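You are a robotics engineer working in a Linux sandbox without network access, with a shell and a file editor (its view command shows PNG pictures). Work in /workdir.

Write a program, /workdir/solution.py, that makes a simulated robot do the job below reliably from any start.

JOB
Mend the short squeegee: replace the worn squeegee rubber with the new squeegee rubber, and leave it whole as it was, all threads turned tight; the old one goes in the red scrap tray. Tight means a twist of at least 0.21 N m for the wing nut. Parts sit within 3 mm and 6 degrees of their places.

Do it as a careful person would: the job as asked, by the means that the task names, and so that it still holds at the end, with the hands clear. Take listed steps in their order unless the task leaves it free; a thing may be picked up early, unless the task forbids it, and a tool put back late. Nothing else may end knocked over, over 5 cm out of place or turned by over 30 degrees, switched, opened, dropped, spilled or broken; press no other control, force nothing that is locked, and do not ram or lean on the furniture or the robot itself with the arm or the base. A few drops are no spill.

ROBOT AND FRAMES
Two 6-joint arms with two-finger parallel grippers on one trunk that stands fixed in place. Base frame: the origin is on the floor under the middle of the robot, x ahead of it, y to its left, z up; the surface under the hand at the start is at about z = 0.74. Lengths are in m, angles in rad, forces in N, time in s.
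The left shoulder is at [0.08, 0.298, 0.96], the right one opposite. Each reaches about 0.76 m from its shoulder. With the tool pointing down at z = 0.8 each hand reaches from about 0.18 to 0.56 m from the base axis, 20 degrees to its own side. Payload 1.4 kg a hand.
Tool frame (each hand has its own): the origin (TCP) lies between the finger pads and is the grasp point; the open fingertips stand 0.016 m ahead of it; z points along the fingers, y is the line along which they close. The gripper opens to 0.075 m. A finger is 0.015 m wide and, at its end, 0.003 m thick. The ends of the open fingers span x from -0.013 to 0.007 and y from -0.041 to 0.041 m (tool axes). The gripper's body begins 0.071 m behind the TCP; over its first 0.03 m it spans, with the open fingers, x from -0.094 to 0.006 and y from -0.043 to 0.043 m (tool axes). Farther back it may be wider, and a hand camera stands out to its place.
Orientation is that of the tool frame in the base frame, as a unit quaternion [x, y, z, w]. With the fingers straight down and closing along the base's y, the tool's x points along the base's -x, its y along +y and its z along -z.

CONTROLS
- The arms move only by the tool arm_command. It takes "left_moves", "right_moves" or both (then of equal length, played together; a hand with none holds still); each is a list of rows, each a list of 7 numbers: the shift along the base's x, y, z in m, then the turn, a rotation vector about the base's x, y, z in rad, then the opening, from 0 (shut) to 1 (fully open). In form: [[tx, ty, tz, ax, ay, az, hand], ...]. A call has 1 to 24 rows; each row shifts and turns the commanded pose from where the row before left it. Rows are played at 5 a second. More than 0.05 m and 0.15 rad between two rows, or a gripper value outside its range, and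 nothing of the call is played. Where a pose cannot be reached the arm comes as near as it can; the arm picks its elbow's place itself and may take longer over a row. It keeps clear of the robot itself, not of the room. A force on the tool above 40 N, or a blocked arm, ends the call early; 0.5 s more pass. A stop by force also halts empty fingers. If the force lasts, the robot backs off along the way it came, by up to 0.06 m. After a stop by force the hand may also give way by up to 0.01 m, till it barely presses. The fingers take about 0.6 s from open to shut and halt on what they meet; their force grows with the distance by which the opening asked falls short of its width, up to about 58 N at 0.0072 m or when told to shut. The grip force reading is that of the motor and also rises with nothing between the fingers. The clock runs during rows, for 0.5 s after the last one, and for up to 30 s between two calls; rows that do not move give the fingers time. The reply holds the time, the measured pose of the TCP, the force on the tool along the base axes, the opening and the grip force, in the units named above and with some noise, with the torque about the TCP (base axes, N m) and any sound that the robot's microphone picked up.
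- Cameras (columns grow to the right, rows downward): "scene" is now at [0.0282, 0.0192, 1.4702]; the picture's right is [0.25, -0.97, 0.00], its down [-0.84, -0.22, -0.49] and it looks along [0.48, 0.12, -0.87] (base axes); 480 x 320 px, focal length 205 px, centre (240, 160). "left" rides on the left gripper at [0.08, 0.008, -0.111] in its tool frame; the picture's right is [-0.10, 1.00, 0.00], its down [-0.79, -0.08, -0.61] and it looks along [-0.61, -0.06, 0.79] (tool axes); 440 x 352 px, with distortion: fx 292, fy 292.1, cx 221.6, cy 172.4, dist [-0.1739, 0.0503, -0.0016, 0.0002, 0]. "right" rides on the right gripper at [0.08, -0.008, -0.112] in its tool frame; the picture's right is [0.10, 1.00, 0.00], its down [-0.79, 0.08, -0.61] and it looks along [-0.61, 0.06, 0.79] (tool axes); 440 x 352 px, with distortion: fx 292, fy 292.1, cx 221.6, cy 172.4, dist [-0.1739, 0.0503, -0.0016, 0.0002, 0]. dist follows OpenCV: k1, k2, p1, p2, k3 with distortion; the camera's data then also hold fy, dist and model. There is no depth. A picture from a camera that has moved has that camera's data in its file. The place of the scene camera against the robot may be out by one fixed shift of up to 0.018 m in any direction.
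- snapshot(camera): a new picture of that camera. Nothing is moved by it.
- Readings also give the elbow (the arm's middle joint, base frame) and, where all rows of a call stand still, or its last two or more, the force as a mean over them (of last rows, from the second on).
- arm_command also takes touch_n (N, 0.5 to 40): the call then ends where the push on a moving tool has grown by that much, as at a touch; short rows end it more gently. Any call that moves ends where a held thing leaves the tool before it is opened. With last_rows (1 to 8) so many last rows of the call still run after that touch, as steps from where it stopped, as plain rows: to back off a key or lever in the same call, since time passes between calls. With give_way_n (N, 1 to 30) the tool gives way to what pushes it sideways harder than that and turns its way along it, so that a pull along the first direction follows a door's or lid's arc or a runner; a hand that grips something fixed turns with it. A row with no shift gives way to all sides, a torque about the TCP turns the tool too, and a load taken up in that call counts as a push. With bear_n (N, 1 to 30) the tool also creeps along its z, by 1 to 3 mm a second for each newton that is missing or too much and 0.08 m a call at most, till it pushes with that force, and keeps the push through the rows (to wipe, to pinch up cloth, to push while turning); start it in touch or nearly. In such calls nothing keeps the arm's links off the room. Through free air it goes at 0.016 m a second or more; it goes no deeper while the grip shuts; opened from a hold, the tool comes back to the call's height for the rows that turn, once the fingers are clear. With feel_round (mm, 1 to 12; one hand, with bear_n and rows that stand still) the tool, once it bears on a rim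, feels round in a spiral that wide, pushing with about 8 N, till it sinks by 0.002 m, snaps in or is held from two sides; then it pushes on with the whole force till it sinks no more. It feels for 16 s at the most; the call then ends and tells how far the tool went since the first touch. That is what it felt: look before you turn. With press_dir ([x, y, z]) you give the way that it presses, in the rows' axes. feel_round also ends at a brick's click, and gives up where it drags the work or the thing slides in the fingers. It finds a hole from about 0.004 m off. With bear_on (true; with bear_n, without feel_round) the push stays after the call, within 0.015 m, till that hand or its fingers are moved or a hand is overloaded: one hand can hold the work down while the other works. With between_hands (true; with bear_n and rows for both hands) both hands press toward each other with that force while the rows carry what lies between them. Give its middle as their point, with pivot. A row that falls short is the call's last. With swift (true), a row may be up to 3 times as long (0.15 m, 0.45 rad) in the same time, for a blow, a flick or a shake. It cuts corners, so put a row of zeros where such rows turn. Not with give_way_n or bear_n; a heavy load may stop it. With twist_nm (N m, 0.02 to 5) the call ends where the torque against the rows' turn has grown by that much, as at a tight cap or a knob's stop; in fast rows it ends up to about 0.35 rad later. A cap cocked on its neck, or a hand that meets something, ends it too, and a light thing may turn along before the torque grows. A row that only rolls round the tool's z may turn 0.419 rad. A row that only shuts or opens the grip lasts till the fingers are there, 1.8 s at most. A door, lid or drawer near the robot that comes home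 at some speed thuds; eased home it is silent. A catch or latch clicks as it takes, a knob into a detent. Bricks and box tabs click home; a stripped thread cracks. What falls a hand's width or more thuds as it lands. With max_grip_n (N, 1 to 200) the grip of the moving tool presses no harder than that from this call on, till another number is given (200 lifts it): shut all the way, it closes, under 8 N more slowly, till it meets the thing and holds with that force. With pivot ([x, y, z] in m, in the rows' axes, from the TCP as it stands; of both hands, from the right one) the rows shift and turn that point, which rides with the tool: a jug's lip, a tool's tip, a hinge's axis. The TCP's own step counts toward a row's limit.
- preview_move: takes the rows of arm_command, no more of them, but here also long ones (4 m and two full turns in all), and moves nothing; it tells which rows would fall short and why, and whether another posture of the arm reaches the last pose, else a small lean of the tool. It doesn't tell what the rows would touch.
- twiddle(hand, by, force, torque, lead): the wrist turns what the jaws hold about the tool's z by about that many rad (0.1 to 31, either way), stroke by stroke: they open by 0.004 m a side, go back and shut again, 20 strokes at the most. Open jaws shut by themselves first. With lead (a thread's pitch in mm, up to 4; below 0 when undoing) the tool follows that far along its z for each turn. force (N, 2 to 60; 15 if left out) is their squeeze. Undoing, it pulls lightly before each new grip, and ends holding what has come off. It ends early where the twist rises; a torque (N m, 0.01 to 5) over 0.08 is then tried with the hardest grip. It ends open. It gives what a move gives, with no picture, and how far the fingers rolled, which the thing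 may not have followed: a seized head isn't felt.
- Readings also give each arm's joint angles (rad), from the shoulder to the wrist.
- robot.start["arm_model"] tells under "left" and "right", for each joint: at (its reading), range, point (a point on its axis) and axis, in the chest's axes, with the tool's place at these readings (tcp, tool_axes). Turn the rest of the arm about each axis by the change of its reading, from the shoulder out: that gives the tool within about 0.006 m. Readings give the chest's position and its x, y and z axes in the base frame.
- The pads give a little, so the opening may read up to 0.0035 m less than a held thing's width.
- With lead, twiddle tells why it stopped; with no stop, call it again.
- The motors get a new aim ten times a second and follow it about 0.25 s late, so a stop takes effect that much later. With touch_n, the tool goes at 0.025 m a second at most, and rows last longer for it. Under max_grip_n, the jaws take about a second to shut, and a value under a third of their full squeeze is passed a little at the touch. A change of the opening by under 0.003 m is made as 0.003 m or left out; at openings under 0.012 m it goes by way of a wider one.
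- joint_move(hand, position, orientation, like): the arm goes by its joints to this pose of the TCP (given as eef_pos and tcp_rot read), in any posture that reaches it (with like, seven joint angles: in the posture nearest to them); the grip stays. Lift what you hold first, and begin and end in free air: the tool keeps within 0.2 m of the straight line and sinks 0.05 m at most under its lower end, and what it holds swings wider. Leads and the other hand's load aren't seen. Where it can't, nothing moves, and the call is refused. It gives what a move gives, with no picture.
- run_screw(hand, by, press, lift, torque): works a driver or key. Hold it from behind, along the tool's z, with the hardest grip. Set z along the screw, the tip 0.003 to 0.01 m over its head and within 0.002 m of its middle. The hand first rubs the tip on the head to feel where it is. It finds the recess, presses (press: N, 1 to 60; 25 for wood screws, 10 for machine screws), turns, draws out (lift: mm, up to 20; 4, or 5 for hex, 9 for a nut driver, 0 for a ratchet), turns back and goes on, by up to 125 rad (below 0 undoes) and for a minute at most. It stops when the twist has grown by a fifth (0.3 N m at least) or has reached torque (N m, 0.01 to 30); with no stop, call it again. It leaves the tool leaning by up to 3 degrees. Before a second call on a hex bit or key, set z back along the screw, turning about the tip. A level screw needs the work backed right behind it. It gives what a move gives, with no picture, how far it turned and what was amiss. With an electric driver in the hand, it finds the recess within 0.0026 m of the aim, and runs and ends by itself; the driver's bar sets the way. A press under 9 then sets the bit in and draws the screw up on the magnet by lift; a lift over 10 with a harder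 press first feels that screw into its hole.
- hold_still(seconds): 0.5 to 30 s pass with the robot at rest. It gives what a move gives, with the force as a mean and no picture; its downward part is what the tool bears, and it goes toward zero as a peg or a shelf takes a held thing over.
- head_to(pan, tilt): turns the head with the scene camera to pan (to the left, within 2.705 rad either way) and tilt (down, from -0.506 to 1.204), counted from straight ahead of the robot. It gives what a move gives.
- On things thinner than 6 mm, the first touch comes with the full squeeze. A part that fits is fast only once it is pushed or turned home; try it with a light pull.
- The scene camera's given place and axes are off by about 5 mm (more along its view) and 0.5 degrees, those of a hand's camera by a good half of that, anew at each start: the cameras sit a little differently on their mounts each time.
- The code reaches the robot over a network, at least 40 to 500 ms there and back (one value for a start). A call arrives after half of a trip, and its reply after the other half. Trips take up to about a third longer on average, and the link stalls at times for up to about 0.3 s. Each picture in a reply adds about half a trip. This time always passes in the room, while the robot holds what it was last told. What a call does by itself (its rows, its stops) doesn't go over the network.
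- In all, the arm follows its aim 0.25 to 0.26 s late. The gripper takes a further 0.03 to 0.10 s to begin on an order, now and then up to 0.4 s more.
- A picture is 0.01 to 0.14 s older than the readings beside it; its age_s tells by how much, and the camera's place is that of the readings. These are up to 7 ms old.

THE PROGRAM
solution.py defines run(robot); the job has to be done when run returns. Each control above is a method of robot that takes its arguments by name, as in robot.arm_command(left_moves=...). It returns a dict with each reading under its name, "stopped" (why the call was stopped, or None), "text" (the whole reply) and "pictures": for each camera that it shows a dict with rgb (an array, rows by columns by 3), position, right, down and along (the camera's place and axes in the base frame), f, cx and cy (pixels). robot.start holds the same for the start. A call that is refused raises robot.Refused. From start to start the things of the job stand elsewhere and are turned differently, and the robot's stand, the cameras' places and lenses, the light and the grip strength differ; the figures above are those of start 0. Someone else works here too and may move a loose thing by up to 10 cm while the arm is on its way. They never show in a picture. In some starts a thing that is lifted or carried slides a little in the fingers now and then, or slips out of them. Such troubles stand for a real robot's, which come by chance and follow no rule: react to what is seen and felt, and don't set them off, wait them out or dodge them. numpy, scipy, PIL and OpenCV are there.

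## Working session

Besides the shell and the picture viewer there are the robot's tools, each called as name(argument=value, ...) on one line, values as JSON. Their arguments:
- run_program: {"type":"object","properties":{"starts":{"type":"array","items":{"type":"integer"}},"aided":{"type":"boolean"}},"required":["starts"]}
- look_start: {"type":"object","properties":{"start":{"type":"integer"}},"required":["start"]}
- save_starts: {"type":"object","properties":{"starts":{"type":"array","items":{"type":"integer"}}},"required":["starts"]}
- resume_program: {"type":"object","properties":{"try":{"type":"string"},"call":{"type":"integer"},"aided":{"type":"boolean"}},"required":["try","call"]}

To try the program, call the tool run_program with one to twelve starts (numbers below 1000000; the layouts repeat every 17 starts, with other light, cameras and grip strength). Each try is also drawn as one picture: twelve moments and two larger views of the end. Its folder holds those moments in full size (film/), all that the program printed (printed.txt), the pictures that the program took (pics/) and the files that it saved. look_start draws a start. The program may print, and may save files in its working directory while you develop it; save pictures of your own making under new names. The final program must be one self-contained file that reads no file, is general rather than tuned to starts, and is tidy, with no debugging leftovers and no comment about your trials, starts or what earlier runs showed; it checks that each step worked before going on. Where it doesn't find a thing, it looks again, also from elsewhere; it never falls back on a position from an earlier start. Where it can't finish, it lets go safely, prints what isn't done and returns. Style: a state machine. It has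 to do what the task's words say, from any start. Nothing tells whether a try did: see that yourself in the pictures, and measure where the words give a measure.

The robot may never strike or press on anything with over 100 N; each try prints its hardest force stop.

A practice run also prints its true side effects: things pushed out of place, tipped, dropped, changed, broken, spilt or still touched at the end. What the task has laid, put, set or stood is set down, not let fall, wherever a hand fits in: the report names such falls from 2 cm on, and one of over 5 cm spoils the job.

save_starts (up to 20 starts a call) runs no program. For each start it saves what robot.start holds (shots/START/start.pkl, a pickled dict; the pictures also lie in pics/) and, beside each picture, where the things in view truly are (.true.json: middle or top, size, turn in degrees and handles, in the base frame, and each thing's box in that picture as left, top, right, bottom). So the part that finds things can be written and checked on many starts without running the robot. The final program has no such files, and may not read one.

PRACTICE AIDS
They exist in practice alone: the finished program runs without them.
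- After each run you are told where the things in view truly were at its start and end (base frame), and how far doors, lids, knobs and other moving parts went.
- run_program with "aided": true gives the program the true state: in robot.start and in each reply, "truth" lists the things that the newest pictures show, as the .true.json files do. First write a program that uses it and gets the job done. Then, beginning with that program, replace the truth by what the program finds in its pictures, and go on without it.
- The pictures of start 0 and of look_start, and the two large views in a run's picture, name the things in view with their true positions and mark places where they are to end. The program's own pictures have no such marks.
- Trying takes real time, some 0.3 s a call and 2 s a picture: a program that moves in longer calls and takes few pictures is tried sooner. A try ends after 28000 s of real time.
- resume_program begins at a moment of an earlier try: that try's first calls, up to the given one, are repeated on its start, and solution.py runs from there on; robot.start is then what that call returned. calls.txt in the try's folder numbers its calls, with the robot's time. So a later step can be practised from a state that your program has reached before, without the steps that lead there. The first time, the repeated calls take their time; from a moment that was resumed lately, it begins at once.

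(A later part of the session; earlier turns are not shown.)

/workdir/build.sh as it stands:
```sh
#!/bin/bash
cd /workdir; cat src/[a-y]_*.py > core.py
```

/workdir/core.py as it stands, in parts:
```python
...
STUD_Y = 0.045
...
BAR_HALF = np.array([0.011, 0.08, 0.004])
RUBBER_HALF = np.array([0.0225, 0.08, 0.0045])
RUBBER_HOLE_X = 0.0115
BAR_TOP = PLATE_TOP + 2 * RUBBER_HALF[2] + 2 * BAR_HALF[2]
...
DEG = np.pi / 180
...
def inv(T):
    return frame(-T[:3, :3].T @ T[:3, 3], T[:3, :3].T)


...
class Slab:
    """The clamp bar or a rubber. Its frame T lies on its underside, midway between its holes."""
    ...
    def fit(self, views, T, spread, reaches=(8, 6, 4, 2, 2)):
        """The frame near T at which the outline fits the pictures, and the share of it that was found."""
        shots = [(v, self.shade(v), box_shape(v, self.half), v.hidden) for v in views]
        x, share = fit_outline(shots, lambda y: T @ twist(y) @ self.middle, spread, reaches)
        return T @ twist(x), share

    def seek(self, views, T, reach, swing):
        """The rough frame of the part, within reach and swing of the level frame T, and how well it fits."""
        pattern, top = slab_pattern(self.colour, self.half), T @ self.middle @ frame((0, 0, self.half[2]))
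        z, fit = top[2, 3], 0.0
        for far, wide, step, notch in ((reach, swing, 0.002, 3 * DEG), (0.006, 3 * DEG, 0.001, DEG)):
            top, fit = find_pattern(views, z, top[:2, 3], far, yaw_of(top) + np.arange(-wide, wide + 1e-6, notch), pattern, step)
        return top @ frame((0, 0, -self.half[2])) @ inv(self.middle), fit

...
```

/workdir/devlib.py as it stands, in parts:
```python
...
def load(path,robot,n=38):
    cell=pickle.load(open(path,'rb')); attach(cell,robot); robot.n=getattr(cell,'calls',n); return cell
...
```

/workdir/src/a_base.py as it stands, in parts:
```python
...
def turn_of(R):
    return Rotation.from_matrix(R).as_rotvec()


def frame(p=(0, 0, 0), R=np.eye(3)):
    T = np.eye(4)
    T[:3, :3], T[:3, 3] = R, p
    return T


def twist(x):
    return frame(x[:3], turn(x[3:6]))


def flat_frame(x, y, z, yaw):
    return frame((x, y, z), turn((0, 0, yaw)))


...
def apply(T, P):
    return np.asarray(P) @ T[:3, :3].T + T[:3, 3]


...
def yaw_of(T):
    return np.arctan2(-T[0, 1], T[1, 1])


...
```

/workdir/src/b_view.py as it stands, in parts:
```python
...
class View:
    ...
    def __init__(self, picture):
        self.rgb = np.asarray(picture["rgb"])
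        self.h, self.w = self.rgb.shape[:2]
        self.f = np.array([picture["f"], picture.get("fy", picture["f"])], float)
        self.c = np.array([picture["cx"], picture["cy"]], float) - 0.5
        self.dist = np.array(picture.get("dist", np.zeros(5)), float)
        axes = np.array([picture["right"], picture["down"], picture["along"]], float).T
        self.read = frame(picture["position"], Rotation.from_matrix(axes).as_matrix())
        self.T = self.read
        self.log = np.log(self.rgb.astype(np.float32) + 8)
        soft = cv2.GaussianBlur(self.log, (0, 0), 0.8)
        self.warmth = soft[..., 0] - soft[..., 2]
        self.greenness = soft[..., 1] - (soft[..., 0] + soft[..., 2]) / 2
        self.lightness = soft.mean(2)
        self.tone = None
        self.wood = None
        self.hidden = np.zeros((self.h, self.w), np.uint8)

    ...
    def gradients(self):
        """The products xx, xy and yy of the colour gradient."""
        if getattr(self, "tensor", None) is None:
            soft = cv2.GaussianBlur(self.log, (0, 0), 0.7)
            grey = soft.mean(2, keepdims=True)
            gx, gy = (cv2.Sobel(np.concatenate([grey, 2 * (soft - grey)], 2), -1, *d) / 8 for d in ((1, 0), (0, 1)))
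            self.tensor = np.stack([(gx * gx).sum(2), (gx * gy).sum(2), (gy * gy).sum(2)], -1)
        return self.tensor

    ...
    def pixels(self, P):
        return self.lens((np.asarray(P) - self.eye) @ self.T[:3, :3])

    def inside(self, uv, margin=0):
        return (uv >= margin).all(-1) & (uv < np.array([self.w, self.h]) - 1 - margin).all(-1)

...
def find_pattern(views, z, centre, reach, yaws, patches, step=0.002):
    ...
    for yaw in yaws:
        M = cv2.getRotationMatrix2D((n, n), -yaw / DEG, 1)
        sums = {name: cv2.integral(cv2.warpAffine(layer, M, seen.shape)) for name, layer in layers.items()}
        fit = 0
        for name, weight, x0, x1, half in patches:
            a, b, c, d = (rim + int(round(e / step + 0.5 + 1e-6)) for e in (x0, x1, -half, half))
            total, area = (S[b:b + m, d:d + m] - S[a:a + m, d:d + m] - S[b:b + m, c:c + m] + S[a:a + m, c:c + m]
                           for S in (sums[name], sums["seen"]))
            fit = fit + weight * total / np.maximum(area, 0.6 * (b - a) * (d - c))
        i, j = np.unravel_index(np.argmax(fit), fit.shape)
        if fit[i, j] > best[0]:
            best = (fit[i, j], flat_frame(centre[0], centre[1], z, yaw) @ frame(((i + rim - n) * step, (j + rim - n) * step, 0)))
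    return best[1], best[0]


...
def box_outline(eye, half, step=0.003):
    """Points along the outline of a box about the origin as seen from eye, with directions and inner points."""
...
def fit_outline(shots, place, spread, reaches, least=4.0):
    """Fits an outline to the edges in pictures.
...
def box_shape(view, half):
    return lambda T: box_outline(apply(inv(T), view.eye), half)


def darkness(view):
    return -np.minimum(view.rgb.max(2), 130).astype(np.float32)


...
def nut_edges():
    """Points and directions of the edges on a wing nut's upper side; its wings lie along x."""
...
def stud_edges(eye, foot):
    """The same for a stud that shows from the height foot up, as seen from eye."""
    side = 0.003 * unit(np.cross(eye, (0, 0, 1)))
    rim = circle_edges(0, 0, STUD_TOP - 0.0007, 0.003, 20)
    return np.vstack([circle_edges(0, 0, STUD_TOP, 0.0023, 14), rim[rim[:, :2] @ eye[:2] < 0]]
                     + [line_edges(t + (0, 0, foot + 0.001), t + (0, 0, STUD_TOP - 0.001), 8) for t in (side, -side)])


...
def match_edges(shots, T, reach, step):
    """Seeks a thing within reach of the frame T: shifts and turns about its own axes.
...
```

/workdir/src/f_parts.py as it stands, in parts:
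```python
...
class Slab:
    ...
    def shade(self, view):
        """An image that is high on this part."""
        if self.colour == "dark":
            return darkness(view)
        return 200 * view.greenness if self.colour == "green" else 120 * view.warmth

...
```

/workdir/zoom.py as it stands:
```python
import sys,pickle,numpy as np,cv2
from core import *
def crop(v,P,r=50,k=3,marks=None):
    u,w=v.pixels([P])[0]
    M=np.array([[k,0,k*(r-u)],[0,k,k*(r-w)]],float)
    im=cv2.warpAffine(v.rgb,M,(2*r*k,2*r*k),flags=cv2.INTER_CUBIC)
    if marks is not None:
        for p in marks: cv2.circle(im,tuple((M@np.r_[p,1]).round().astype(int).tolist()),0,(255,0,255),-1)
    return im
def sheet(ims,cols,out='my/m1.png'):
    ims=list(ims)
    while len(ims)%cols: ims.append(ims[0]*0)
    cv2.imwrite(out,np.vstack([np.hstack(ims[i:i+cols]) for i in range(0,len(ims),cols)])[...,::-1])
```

```bash
cd /workdir && ./build.sh && cat > t_slab.py <<'E'
import pickle,time,sys
from zoom import *
np.set_printoptions(precision=2,suppress=True,linewidth=200)
def PP(T): return np.r_[T[:3,3]*1e3,turn_of(T[:3,:3])/DEG]
V=pickle.load(open('runs/015_start0/views.pkl','rb'))
bar=Slab('bar','dark',BAR_HALF,0); old=Slab('old','orange',RUBBER_HALF,RUBBER_HOLE_X); new=Slab('new','green',RUBBER_HALF,RUBBER_HOLE_X)
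T0={'bar':frame((0,0,0.015)),'old':frame((0,0,0.006)),'new':frame((0.0255,0.235,0.008))}
ims=[];held=None
for tag,v,w in V:
    k=tag.split()[0]
    if k not in T0: continue
    p={'bar':bar,'old':old,'new':new}[k]
    inhand=tag.split()[1] in('lift','low')
    T=v.tool@held if inhand else T0[k]
    if tag=='bar set': T=frame((-0.13,0,0))
    if tag=='old set': T=frame((0.0325,-0.247,0.004))
    t=time.time()
    S,f=p.seek([v],flat_frame(*T[:3,3],yaw_of(T)),0.1,0.3); t1=time.time()-t
    F,sh=p.fit([v],T,np.array([.003,.004,.003,.05,.05,.03]))
    if tag.endswith('shut'): held=inv(v.tool)@F
    print(f'{tag:10s} seek',PP(S)[[0,1,5]],'%.2f'%f,'fit',PP(F),'%.2f'%sh,'t %.2f %.2f'%(t1,time.time()-t-t1),'dheld',PP(inv(T)@F) if inhand else '')
    if not tag.endswith('lift') or len(ims)%3==0:
        o=box_outline(apply(inv(F@p.middle),v.eye),p.half)[0]
        m=np.vstack([v.pixels(apply(F@p.middle,o)),v.pixels(apply(F,p.holes[:,:3]))])
        im=cv2.resize(v.rgb,None,fx=2,fy=2,interpolation=cv2.INTER_CUBIC)
        for q in m: cv2.circle(im,tuple((q*2+0.5).round().astype(int).tolist()),1,(255,0,255),-1)
        cv2.putText(im,tag,(210,20),0,0.7,(0,0,255),2)
        ims.append(im[:600,200:700])
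sheet(ims[:15],5)
E
python3 t_slab.py
```

```text
bar above  seek [ -0.23 -52.99  -0.19] 0.79 fit [-0.16  1.79 13.99  0.54  0.59  0.28] 0.89 t 0.02 0.02 dheld 
bar at     seek [  0.86 -29.05  -0.19] 0.79 fit [ 0.45  2.35 14.08  0.48  0.56 -0.01] 0.88 t 0.02 0.02 dheld 
bar shut   seek [  1.19 -14.97  -0.19] 0.81 fit [ 1.15  2.26 14.13  0.1   0.25 -0.05] 0.85 t 0.02 0.02 dheld 
bar lift   seek [  1.38 -16.62   0.77] 0.82 fit [ 1.18  2.8  15.64  0.8  -1.08 -0.21] 0.85 t 0.02 0.02 dheld [ 0.06  0.42 -0.36  0.64 -1.41 -0.16]
bar lift   seek [  1.61 -16.74  -0.23] 0.83 fit [ 1.43  4.29 21.34  0.64 -0.58 -0.12] 0.81 t 0.02 0.02 dheld [ 0.09  2.02 -0.41  0.46 -0.98 -0.08]
bar lift   seek [  1.63 -16.62  -0.2 ] 0.84 fit [ 1.28 -0.3  25.84  0.6   0.83 -0.06] 0.91 t 0.02 0.02 dheld [-0.07 -2.67 -0.46  0.43  0.46 -0.05]
bar lift   seek [  1.6  -16.64  -0.24] 0.86 fit [ 1.3  -0.31 30.96  0.83  0.42 -0.1 ] 0.94 t 0.02 0.02 dheld [-0.03 -2.67 -0.57  0.67  0.08 -0.04]
bar lift   seek [  1.55 -16.53  -0.21] 0.84 fit [ 1.23 -0.2  34.67  0.91  0.32 -0.08] 0.94 t 0.02 0.02 dheld [-0.03 -2.67 -0.65  0.75 -0.05 -0.06]
bar lift   seek [  1.33 -16.39  -0.21] 0.84 fit [ 1.   -0.05 40.85  1.05  0.44 -0.11] 0.94 t 0.02 0.02 dheld [-0.05 -2.66 -0.86  0.9   0.07 -0.09]
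bar low    seek [-133.59  -17.09   -1.13] 0.81 fit [-132.94    0.18   13.      1.59    1.43   -0.08] 0.98 t 0.02 0.02 dheld [-0.11 -2.72 -0.55  0.48  0.04 -0.15]
bar set    seek [-131.01  -26.98   -3.19] 0.75 fit [-131.12    0.38   -1.25    0.33   -0.04   -0.01] 0.98 t 0.02 0.02 dheld 
old above  seek [  1.06 -75.83   0.81] 0.71 fit [ 0.26 -0.56  5.42 -0.8  -3.76  0.26] 0.65 t 0.02 0.01 dheld 
old at     seek [  0.08 -75.03  -0.19] 0.68 fit [ 0.32 -0.58  5.1  -0.69 -3.86  0.14] 0.65 t 0.02 0.02 dheld 
old shut   seek [  1.   -70.83   0.81] 0.64 fit [ 0.32 -0.76  5.74 -0.43 -2.4   0.19] 0.66 t 0.02 0.01 dheld 
old lift   seek [  0.38 -71.11   0.  ] 0.65 fit [ 0.26 -1.24  5.8  -0.94 -2.94  0.15] 0.59 t 0.02 0.01 dheld [ 0.09 -0.15 -0.13 -0.4  -0.55 -0.05]
old lift   seek [  0.38 -71.23   0.01] 0.66 fit [ 0.26 -1.23 10.75 -0.81 -3.35  0.18] 0.70 t 0.02 0.01 dheld [ 0.13 -0.03  0.26 -0.15 -1.03 -0.04]
old lift   seek [ -0.21 -71.26  -0.1 ] 0.67 fit [-0.23 -1.34 16.07 -0.76 -3.11  0.06] 0.61 t 0.02 0.02 dheld [ 0.08 -0.11  0.22 -0.17 -0.83 -0.04]
old lift   seek [ -0.23 -71.39  -0.11] 0.68 fit [-0.2  -1.49 20.47 -0.92 -3.16  0.03] 0.65 t 0.02 0.01 dheld [ 0.12 -0.13  0.06 -0.23 -0.95 -0.07]
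old lift   seek [ -0.22 -71.41  -0.09] 0.69 fit [-0.22 -1.51 23.59 -0.82 -2.76 -0.01] 0.70 t 0.02 0.01 dheld [ 0.11 -0.13  0.01 -0.12 -0.6  -0.12]
old lift   seek [ -0.09 -71.45  -0.07] 0.69 fit [-0.11 -1.52 32.03 -0.74 -2.52 -0.01] 0.71 t 0.02 0.02 dheld [ 0.11 -0.1  -0.18 -0.06 -0.26 -0.15]
old lift   seek [ -0.35 -71.61  -0.08] 0.69 fit [-0.3  -1.69 37.47 -0.61 -3.12 -0.05] 0.75 t 0.02 0.01 dheld [ 0.18 -0.11  0.14 -0.06 -0.82 -0.17]
old low    seek [  39.04 -228.49   -4.84] 0.73 fit [  32.18 -247.92   24.86   -0.7    -2.1     0.66] 0.66 t 0.02 0.01 dheld [ 0.12  0.9   4.97  0.83 -0.12  0.27]
old set    seek [  32.06 -215.84    0.81] 0.77 fit [  32.37 -249.31    7.21    0.06    1.28    0.46] 0.72 t 0.02 0.01 dheld 
new far    seek [ 26.5  235.96  -0.19] 0.91 fit [ 26.31 235.97   7.77   0.22  -0.15  -0.1 ] 0.86 t 0.02 0.01 dheld 
new above  seek [ 26.47 236.96  -0.19] 0.93 fit [ 26.26 236.06   8.11   0.3    0.1   -0.05] 0.89 t 0.02 0.02 dheld 
new at     seek [ 38.67 217.44   2.81] 0.81 fit [ 26.81 235.42   8.12   0.28   0.17  -0.85] 0.06 t 0.02 0.02 dheld 
new shut   seek [ 45.8  242.83   6.81] 0.24 fit [ 23.87 235.01   8.05  -0.02  -0.01  -0.2 ] 0.01 t 0.02 0.01 dheld 
new hover  seek [-27.95 112.17  12.81] 0.09 fit [ 25.5 235.    8.    0.    0.    0. ] 0.00 t 0.02 0.01 dheld 
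```

View /workdir/my/m1.png

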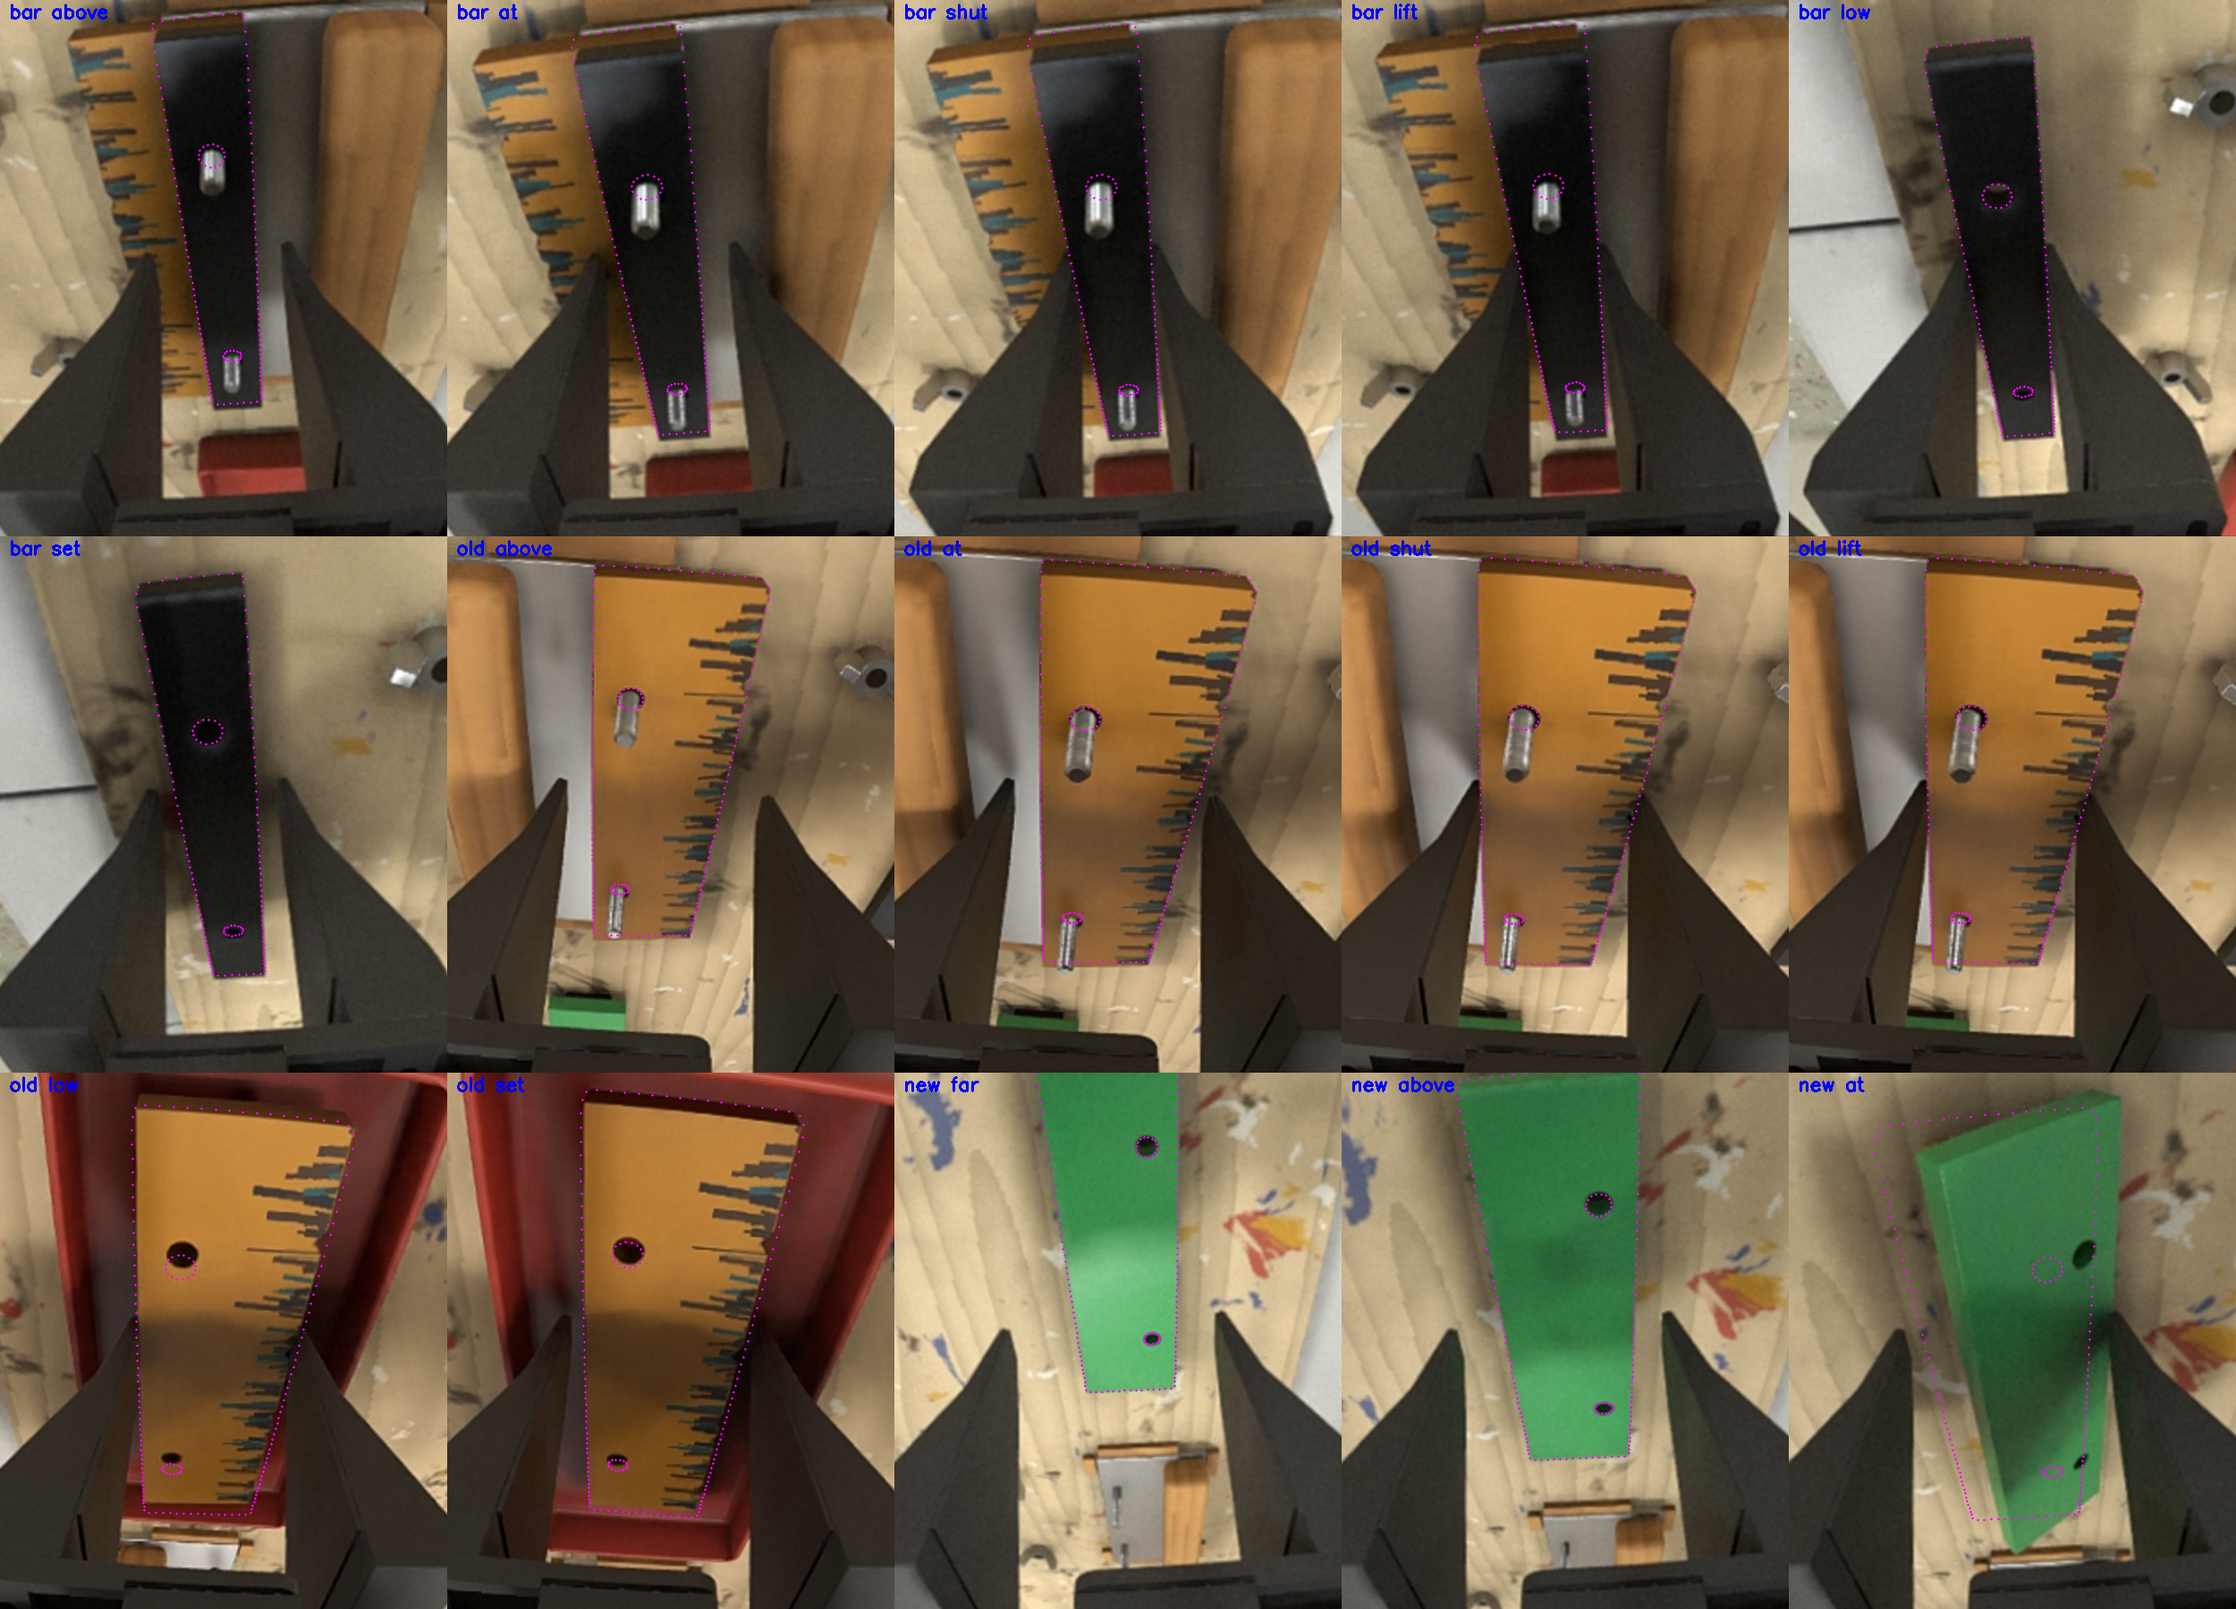

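```bash
cd /workdir && python3 - <<'E'
import re
s=open('src/b_view.py').read()
s=s.replace("""            fit = fit + weight * total / np.maximum(area, 0.6 * (b - a) * (d - c))
""","""            size = (b - a) * (d - c)
            fit = fit + weight * (total + 0.25 * (size - area)) / size
""")
s=s.replace("""        self.tone = None
        self.wood = None
""","""        self.tone = self.wood = self.tensor = self.tool = None
        self.sure = False
""").replace('if getattr(self, "tensor", None) is None:','if self.tensor is None:')
open('src/b_view.py','w').write(s)
s=open('src/f_parts.py').read()
s=s.replace('''return 200 * view.greenness if self.colour == "green" else 120 * view.warmth''','''return 200 * (view.greenness + (view.warmth / 2 if self.colour == "orange" else 0))''')
open('src/f_parts.py','w').write(s)
E
./build.sh; python3 t_slab.py | cut -c1-130; cat > t_stud.py <<'E'
import pickle,time,sys
from zoom import *
np.set_printoptions(precision=2,suppress=True,linewidth=200)
def PP(T): return np.r_[T[:3,3]*1e3,turn_of(T[:3,:3])/DEG]
V=pickle.load(open('runs/015_start0/views.pkl','rb'))
ims=[]
for tag,v,w in V:
    if tag not in('studs','new hover','old above','bar low','bar above','new far'): continue
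    v.tensor=None
    for s in (-1,1):
        B=frame((0,s*STUD_Y,0)); foot={'old above':0.015,'bar low':0.015,'bar above':0.023}.get(tag,0.006)
        E=stud_edges(v.eye-B[:3,3],foot)
        T,f=match_edges([(v,E)],B,(.004,.004,0,0,0,0),(.0005,.0005,1,1,1,1))
        print(tag,s,PP(T)[:2],'%.2f'%f,'eye',v.eye*1e3)
        a=crop(v,(0,s*STUD_Y,0.025),35,4); b=crop(v,(0,s*STUD_Y,0.025),35,4,v.pixels(apply(T,E[:,:3])))
        ims+=[a,b]
sheet(ims,8)
E
python3 t_stud.py
```

```text
bar above  seek [-0.12  5.   -0.19] 0.74 fit [-0.16  1.79 13.99  0.54  0.59  0.28] 0.89 t 0.02 0.02 dheld 
bar at     seek [ 0.21  1.93 -0.19] 0.65 fit [ 0.45  2.35 14.08  0.48  0.56 -0.01] 0.88 t 0.02 0.02 dheld 
bar shut   seek [ 1.22  1.99 -0.19] 0.59 fit [ 1.15  2.26 14.13  0.1   0.25 -0.05] 0.85 t 0.02 0.02 dheld 
bar lift   seek [ 0.97  6.38 -0.23] 0.60 fit [ 1.18  2.8  15.64  0.8  -1.08 -0.21] 0.85 t 0.02 0.02 dheld [ 0.06  0.42 -0.36  0.64
bar lift   seek [ 1.33  1.26 -0.23] 0.61 fit [ 1.43  4.29 21.34  0.64 -0.58 -0.12] 0.81 t 0.02 0.02 dheld [ 0.09  2.02 -0.41  0.46
bar lift   seek [ 1.38  1.38 -0.2 ] 0.61 fit [ 1.28 -0.3  25.84  0.6   0.83 -0.06] 0.91 t 0.02 0.02 dheld [-0.07 -2.67 -0.46  0.43
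bar lift   seek [ 1.36  1.36 -0.24] 0.62 fit [ 1.3  -0.31 30.96  0.83  0.42 -0.1 ] 0.94 t 0.02 0.02 dheld [-0.03 -2.67 -0.57  0.67
bar lift   seek [ 1.3   1.47 -0.21] 0.61 fit [ 1.23 -0.2  34.67  0.91  0.32 -0.08] 0.94 t 0.02 0.02 dheld [-0.03 -2.67 -0.65  0.75
bar lift   seek [ 1.05  1.61 -0.21] 0.61 fit [ 1.   -0.05 40.85  1.05  0.44 -0.11] 0.94 t 0.02 0.02 dheld [-0.05 -2.66 -0.86  0.9 
bar low    seek [-133.84    4.9    -0.13] 0.61 fit [-132.94    0.18   13.      1.59    1.43   -0.08] 0.98 t 0.02 0.02 dheld [-0.11
bar set    seek [-131.05    5.     -0.19] 0.63 fit [-131.12    0.38   -1.25    0.33   -0.04   -0.01] 0.98 t 0.02 0.02 dheld 
old above  seek [ 0.12 -7.04 -0.19] 0.71 fit [ 0.2  -0.43  5.03 -0.75 -3.6   0.26] 0.67 t 0.02 0.01 dheld 
old at     seek [ 0.13 -8.84  0.81] 0.56 fit [ 0.22 -0.4   4.89 -0.4  -3.12  0.15] 0.58 t 0.02 0.01 dheld 
old shut   seek [ 3.73 -7.79 -3.19] 0.52 fit [ 0.24  1.5   6.23 -0.12 -2.7   0.22] 0.62 t 0.02 0.01 dheld 
old lift   seek [ 3.3  -8.85 -2.96] 0.52 fit [ 0.15  1.09  6.38 -0.51 -3.27  0.2 ] 0.64 t 0.02 0.01 dheld [ 0.07 -0.08 -0.04 -0.28
old lift   seek [ 3.33 -7.96 -2.95] 0.53 fit [ 0.2   0.95 10.9  -0.73 -3.42  0.18] 0.60 t 0.02 0.02 dheld [ 0.13 -0.11 -0.08 -0.38
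old lift   seek [ 2.88 -8.   -3.07] 0.54 fit [-0.24  0.9  16.25 -0.68 -3.35  0.05] 0.62 t 0.02 0.02 dheld [ 0.13 -0.12 -0.09 -0.4 
old lift   seek [ 1.91 -6.93 -2.07] 0.55 fit [-0.22  0.74 20.65 -0.91 -3.42  0.  ] 0.64 t 0.02 0.02 dheld [ 0.16 -0.15 -0.25 -0.53
old lift   seek [ 3.34 -6.93 -3.06] 0.56 fit [-0.23  0.65 23.85 -1.03 -3.26 -0.01] 0.67 t 0.02 0.02 dheld [ 0.16 -0.23 -0.21 -0.64
old lift   seek [ 2.   -6.99 -2.04] 0.57 fit [-0.03  0.77 32.59 -0.7  -3.69 -0.02] 0.67 t 0.02 0.02 dheld [ 0.27 -0.07 -0.11 -0.32
old lift   seek [ 1.75 -7.15 -2.04] 0.57 fit [-0.3   0.59 38.09 -0.28 -3.68 -0.08] 0.65 t 0.02 0.02 dheld [ 0.26 -0.09  0.26 -0.03
old low    seek [  32.96 -251.78    0.19] 0.62 fit [  32.31 -247.69   23.85   -1.     -2.48    0.56] 0.73 t 0.02 0.02 dheld [ 0.29
old set    seek [  32.54 -249.84    0.81] 0.69 fit [  32.4  -247.17    6.73    0.11    0.55    0.44] 0.80 t 0.02 0.02 dheld 
new far    seek [ 26.5  234.96  -0.19] 0.89 fit [ 26.31 235.97   7.77   0.22  -0.15  -0.1 ] 0.86 t 0.02 0.02 dheld 
new above  seek [ 26.47 236.96  -0.19] 0.96 fit [ 26.26 236.06   8.11   0.3    0.1   -0.05] 0.89 t 0.02 0.02 dheld 
new at     seek [ 36.44 239.5    1.81] 0.66 fit [ 26.81 235.42   8.12   0.28   0.17  -0.85] 0.06 t 0.02 0.02 dheld 
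new shut   seek [ 52.43 239.64  12.81] 0.22 fit [ 23.87 235.01   8.05  -0.02  -0.01  -0.2 ] 0.01 t 0.02 0.02 dheld 
new hover  seek [-16.27 120.62  17.81] 0.15 fit [ 25.5 235.    8.    0.    0.    0. ] 0.00 t 0.02 0.01 dheld 
bar above -1 [ -0.34 -43.83] 0.72 eye [  6.34 120.71 149.62]
bar above 1 [ 0.02 45.8 ] 0.76 eye [  6.34 120.71 149.62]
bar low -1 [ -2.93 -40.95] 0.59 eye [-123.05  119.17  127.78]
bar low 1 [-4.72 40.28] 0.00 eye [-123.05  119.17  127.78]
old above -1 [  0.31 -45.97] 0.74 eye [  -2.54 -125.43  149.13]
old above 1 [ 0.53 43.77] 0.76 eye [  -2.54 -125.43  149.13]
studs -1 [ -0.12 -43.47] 0.51 eye [  5.98 122.9  176.65]
studs 1 [ 0.65 45.69] 0.63 eye [  5.98 122.9  176.65]
studs -1 [  0.58 -44.42] 0.61 eye [  7.29  37.31 190.62]
studs 1 [-4.72 40.28] 0.00 eye [  7.29  37.31 190.62]
studs -1 [ -3.41 -40.65] 0.56 eye [ 58.67  49.33 195.28]
studs 1 [ 1.42 44.22] 0.43 eye [ 58.67  49.33 195.28]
studs -1 [ -0.76 -45.1 ] 0.41 eye [-82.9    6.87 197.19]
studs 1 [-0.7  44.22] 0.43 eye [-82.9    6.87 197.19]
studs -1 [ -0.36 -44.26] 0.56 eye [-34.34  61.41 199.5 ]
studs 1 [ 0.38 44.84] 0.62 eye [-34.34  61.41 199.5 ]
new far -1 [  0.61 -49.72] 0.46 eye [ 19.54 354.09 193.61]
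new far 1 [-0.23 47.03] 0.36 eye [ 19.54 354.09 193.61]
new hover -1 [ -1.84 -41.96] 0.22 eye [ -4.1  117.99 163.21]
new hover 1 [ 0.76 45.37] 0.56 eye [ -4.1  117.99 163.21]
```

View /workdir/my/m1.png

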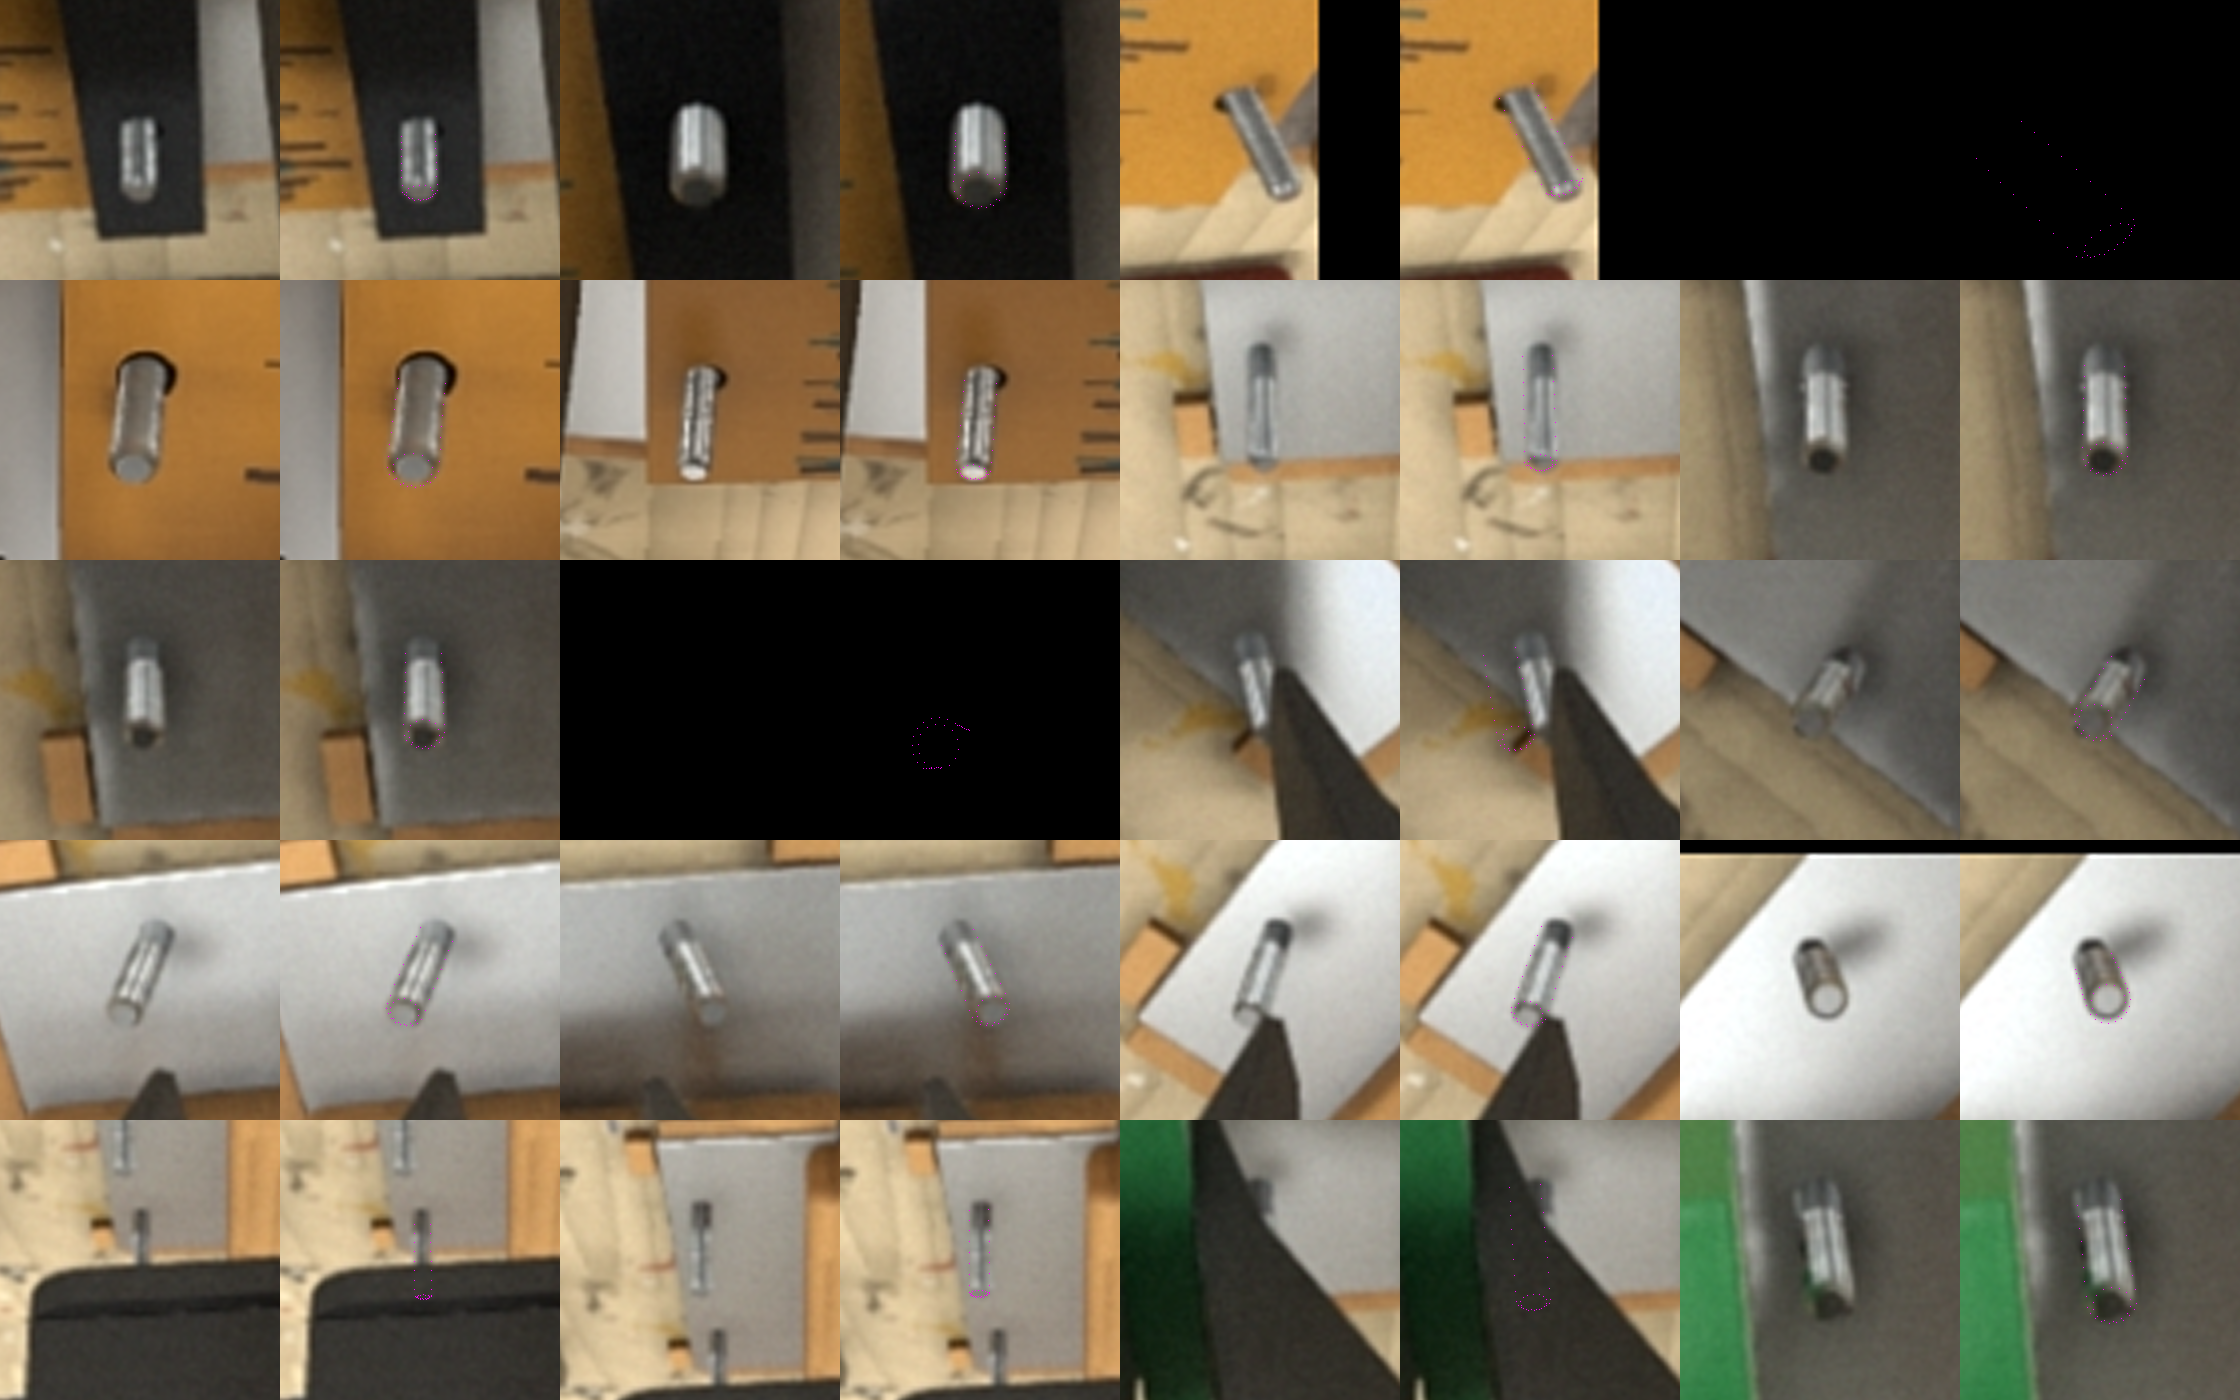

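```bash
cd /workdir && cat > t_z.py <<'E'
import pickle,time,sys
from zoom import *
np.set_printoptions(precision=2,suppress=True,linewidth=200)
def PP(T): return np.r_[T[:3,3]*1e3,turn_of(T[:3,:3])/DEG]
V=pickle.load(open('runs/015_start0/views.pkl','rb'))
for _,v,_ in V: v.tensor=None
g=lambda *t:[v for tag,v,w in V if tag in t]
for s in (-1,1):
    B=frame((0,s*STUD_Y,0))
    vs=g('old above','bar above')
    T,f=match_edges([(v,stud_edges(v.eye-B[:3,3],0.023)) for v in vs],B,(.002,.002,.002,0,0,0),(.0005,.0005,.0005,1,1,1)); print('stud',s,PP(T)[:3],f)
for name in ('006_start0','006_start1'):
    c=pickle.load(open(f'runs/{name}/fixed.pkl','rb'))
    vs=c.board.views
    for v in vs:
        v.tensor=None
        if not hasattr(v,'hidden'): v.hidden=np.zeros((v.h,v.w),np.uint8)
    def place(x): return flat_frame(x[0], x[1], x[4], x[2]) @ np.diag([1 + x[3]] * 3 + [1]) @ frame((0, 0, BAR_TOP - BAR_HALF[2]))
    shots = [(v, darkness(v), box_shape(v, BAR_HALF), v.hidden) for v in vs if v.inside(v.pixels([(0, -0.03, BAR_TOP), (0, 0.03, BAR_TOP)])).any()]
    for zs in (1e-6,0.003):
        x, share = fit_outline(shots, place, (0.004, 0.004, 0.03, 0.03,zs), (4, 2, 2,2)); print(name,'bar',x*[1e3,1e3,1/DEG,100,1e3],share)
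    for s in (-1,1):
        B=flat_frame(0,s*STUD_Y,BAR_TOP,np.pi/2)
        use=[v for v in vs if v.inside(v.pixels([B[:3,3]]),30)[0] and not v.hidden[tuple(v.pixels([B[:3,3]])[0][::-1].astype(int))]]
        T,f=match_edges([(v,nut_edges()) for v in use],B,(.002,.002,.002,0,0,0.1),(.0005,.0005,.0005,1,1,.05)); print(' nut',s,PP(T),f,len(use))
    new=Slab('new','green',RUBBER_HALF,RUBBER_HOLE_X)
    use=[v for v in vs if v.inside(v.pixels([(0.014,0.235,0.017)]),10)[0]]
    F,sh=new.fit(use,frame((0.0255,0.235,0.008)),np.array([.003,.004,.003,.02,.02,.03])); print(' new',PP(F),sh,len(use))
    print(' work', [PP(inv(twist(h.errors[9:15])@h.work)) for h in c.hands])
E
python3 t_z.py
```

```text
stud -1 [ -0.04 -45.47  -1.15] 0.7173641
stud 1 [ 0.23 45.27 -1.  ] 0.7471497
006_start0 bar [ 0. -0. -0. -0.  0.] 0.8329411764705882
006_start0 bar [-0.06  0.   -0.   -0.02  0.16] 0.8328100470957613
 nut -1 [ -0.17 -45.36  23.02   0.     0.    90.01] 0.59691995 11
 nut 1 [-0.24 45.18 22.87  0.    0.   89.63] 0.5952074 9
 new [ 26.14 235.95   8.    -0.17   0.5   -0.12] 0.7733598409542743 10
 work [array([391.02, 109.3 , 745.02,  -0.12,   0.63,  -0.01]), array([400.2 , 114.94, 744.96,   0.23,   0.44,   0.37])]
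006_start1 bar [-0.01 -0.03 -0.    0.09  0.  ] 0.8107896794370602
006_start1 bar [-0.06  0.03  0.   -0.    0.15] 0.8037529319781079
 nut -1 [ -0.12 -45.27  22.79   0.     0.    90.09] 0.5998594 10
 nut 1 [-0.03 45.04 22.92  0.    0.   89.45] 0.5711752 11
 new [ 26.04 236.25   8.1   -0.    -0.03   0.04] 0.7596741344195519 10
 work [array([356.21,  62.99, 744.55,  -0.09,   0.8 ,  -0.27]), array([353.66,  59.31, 745.11,   0.09,   0.27,   0.55])]
```

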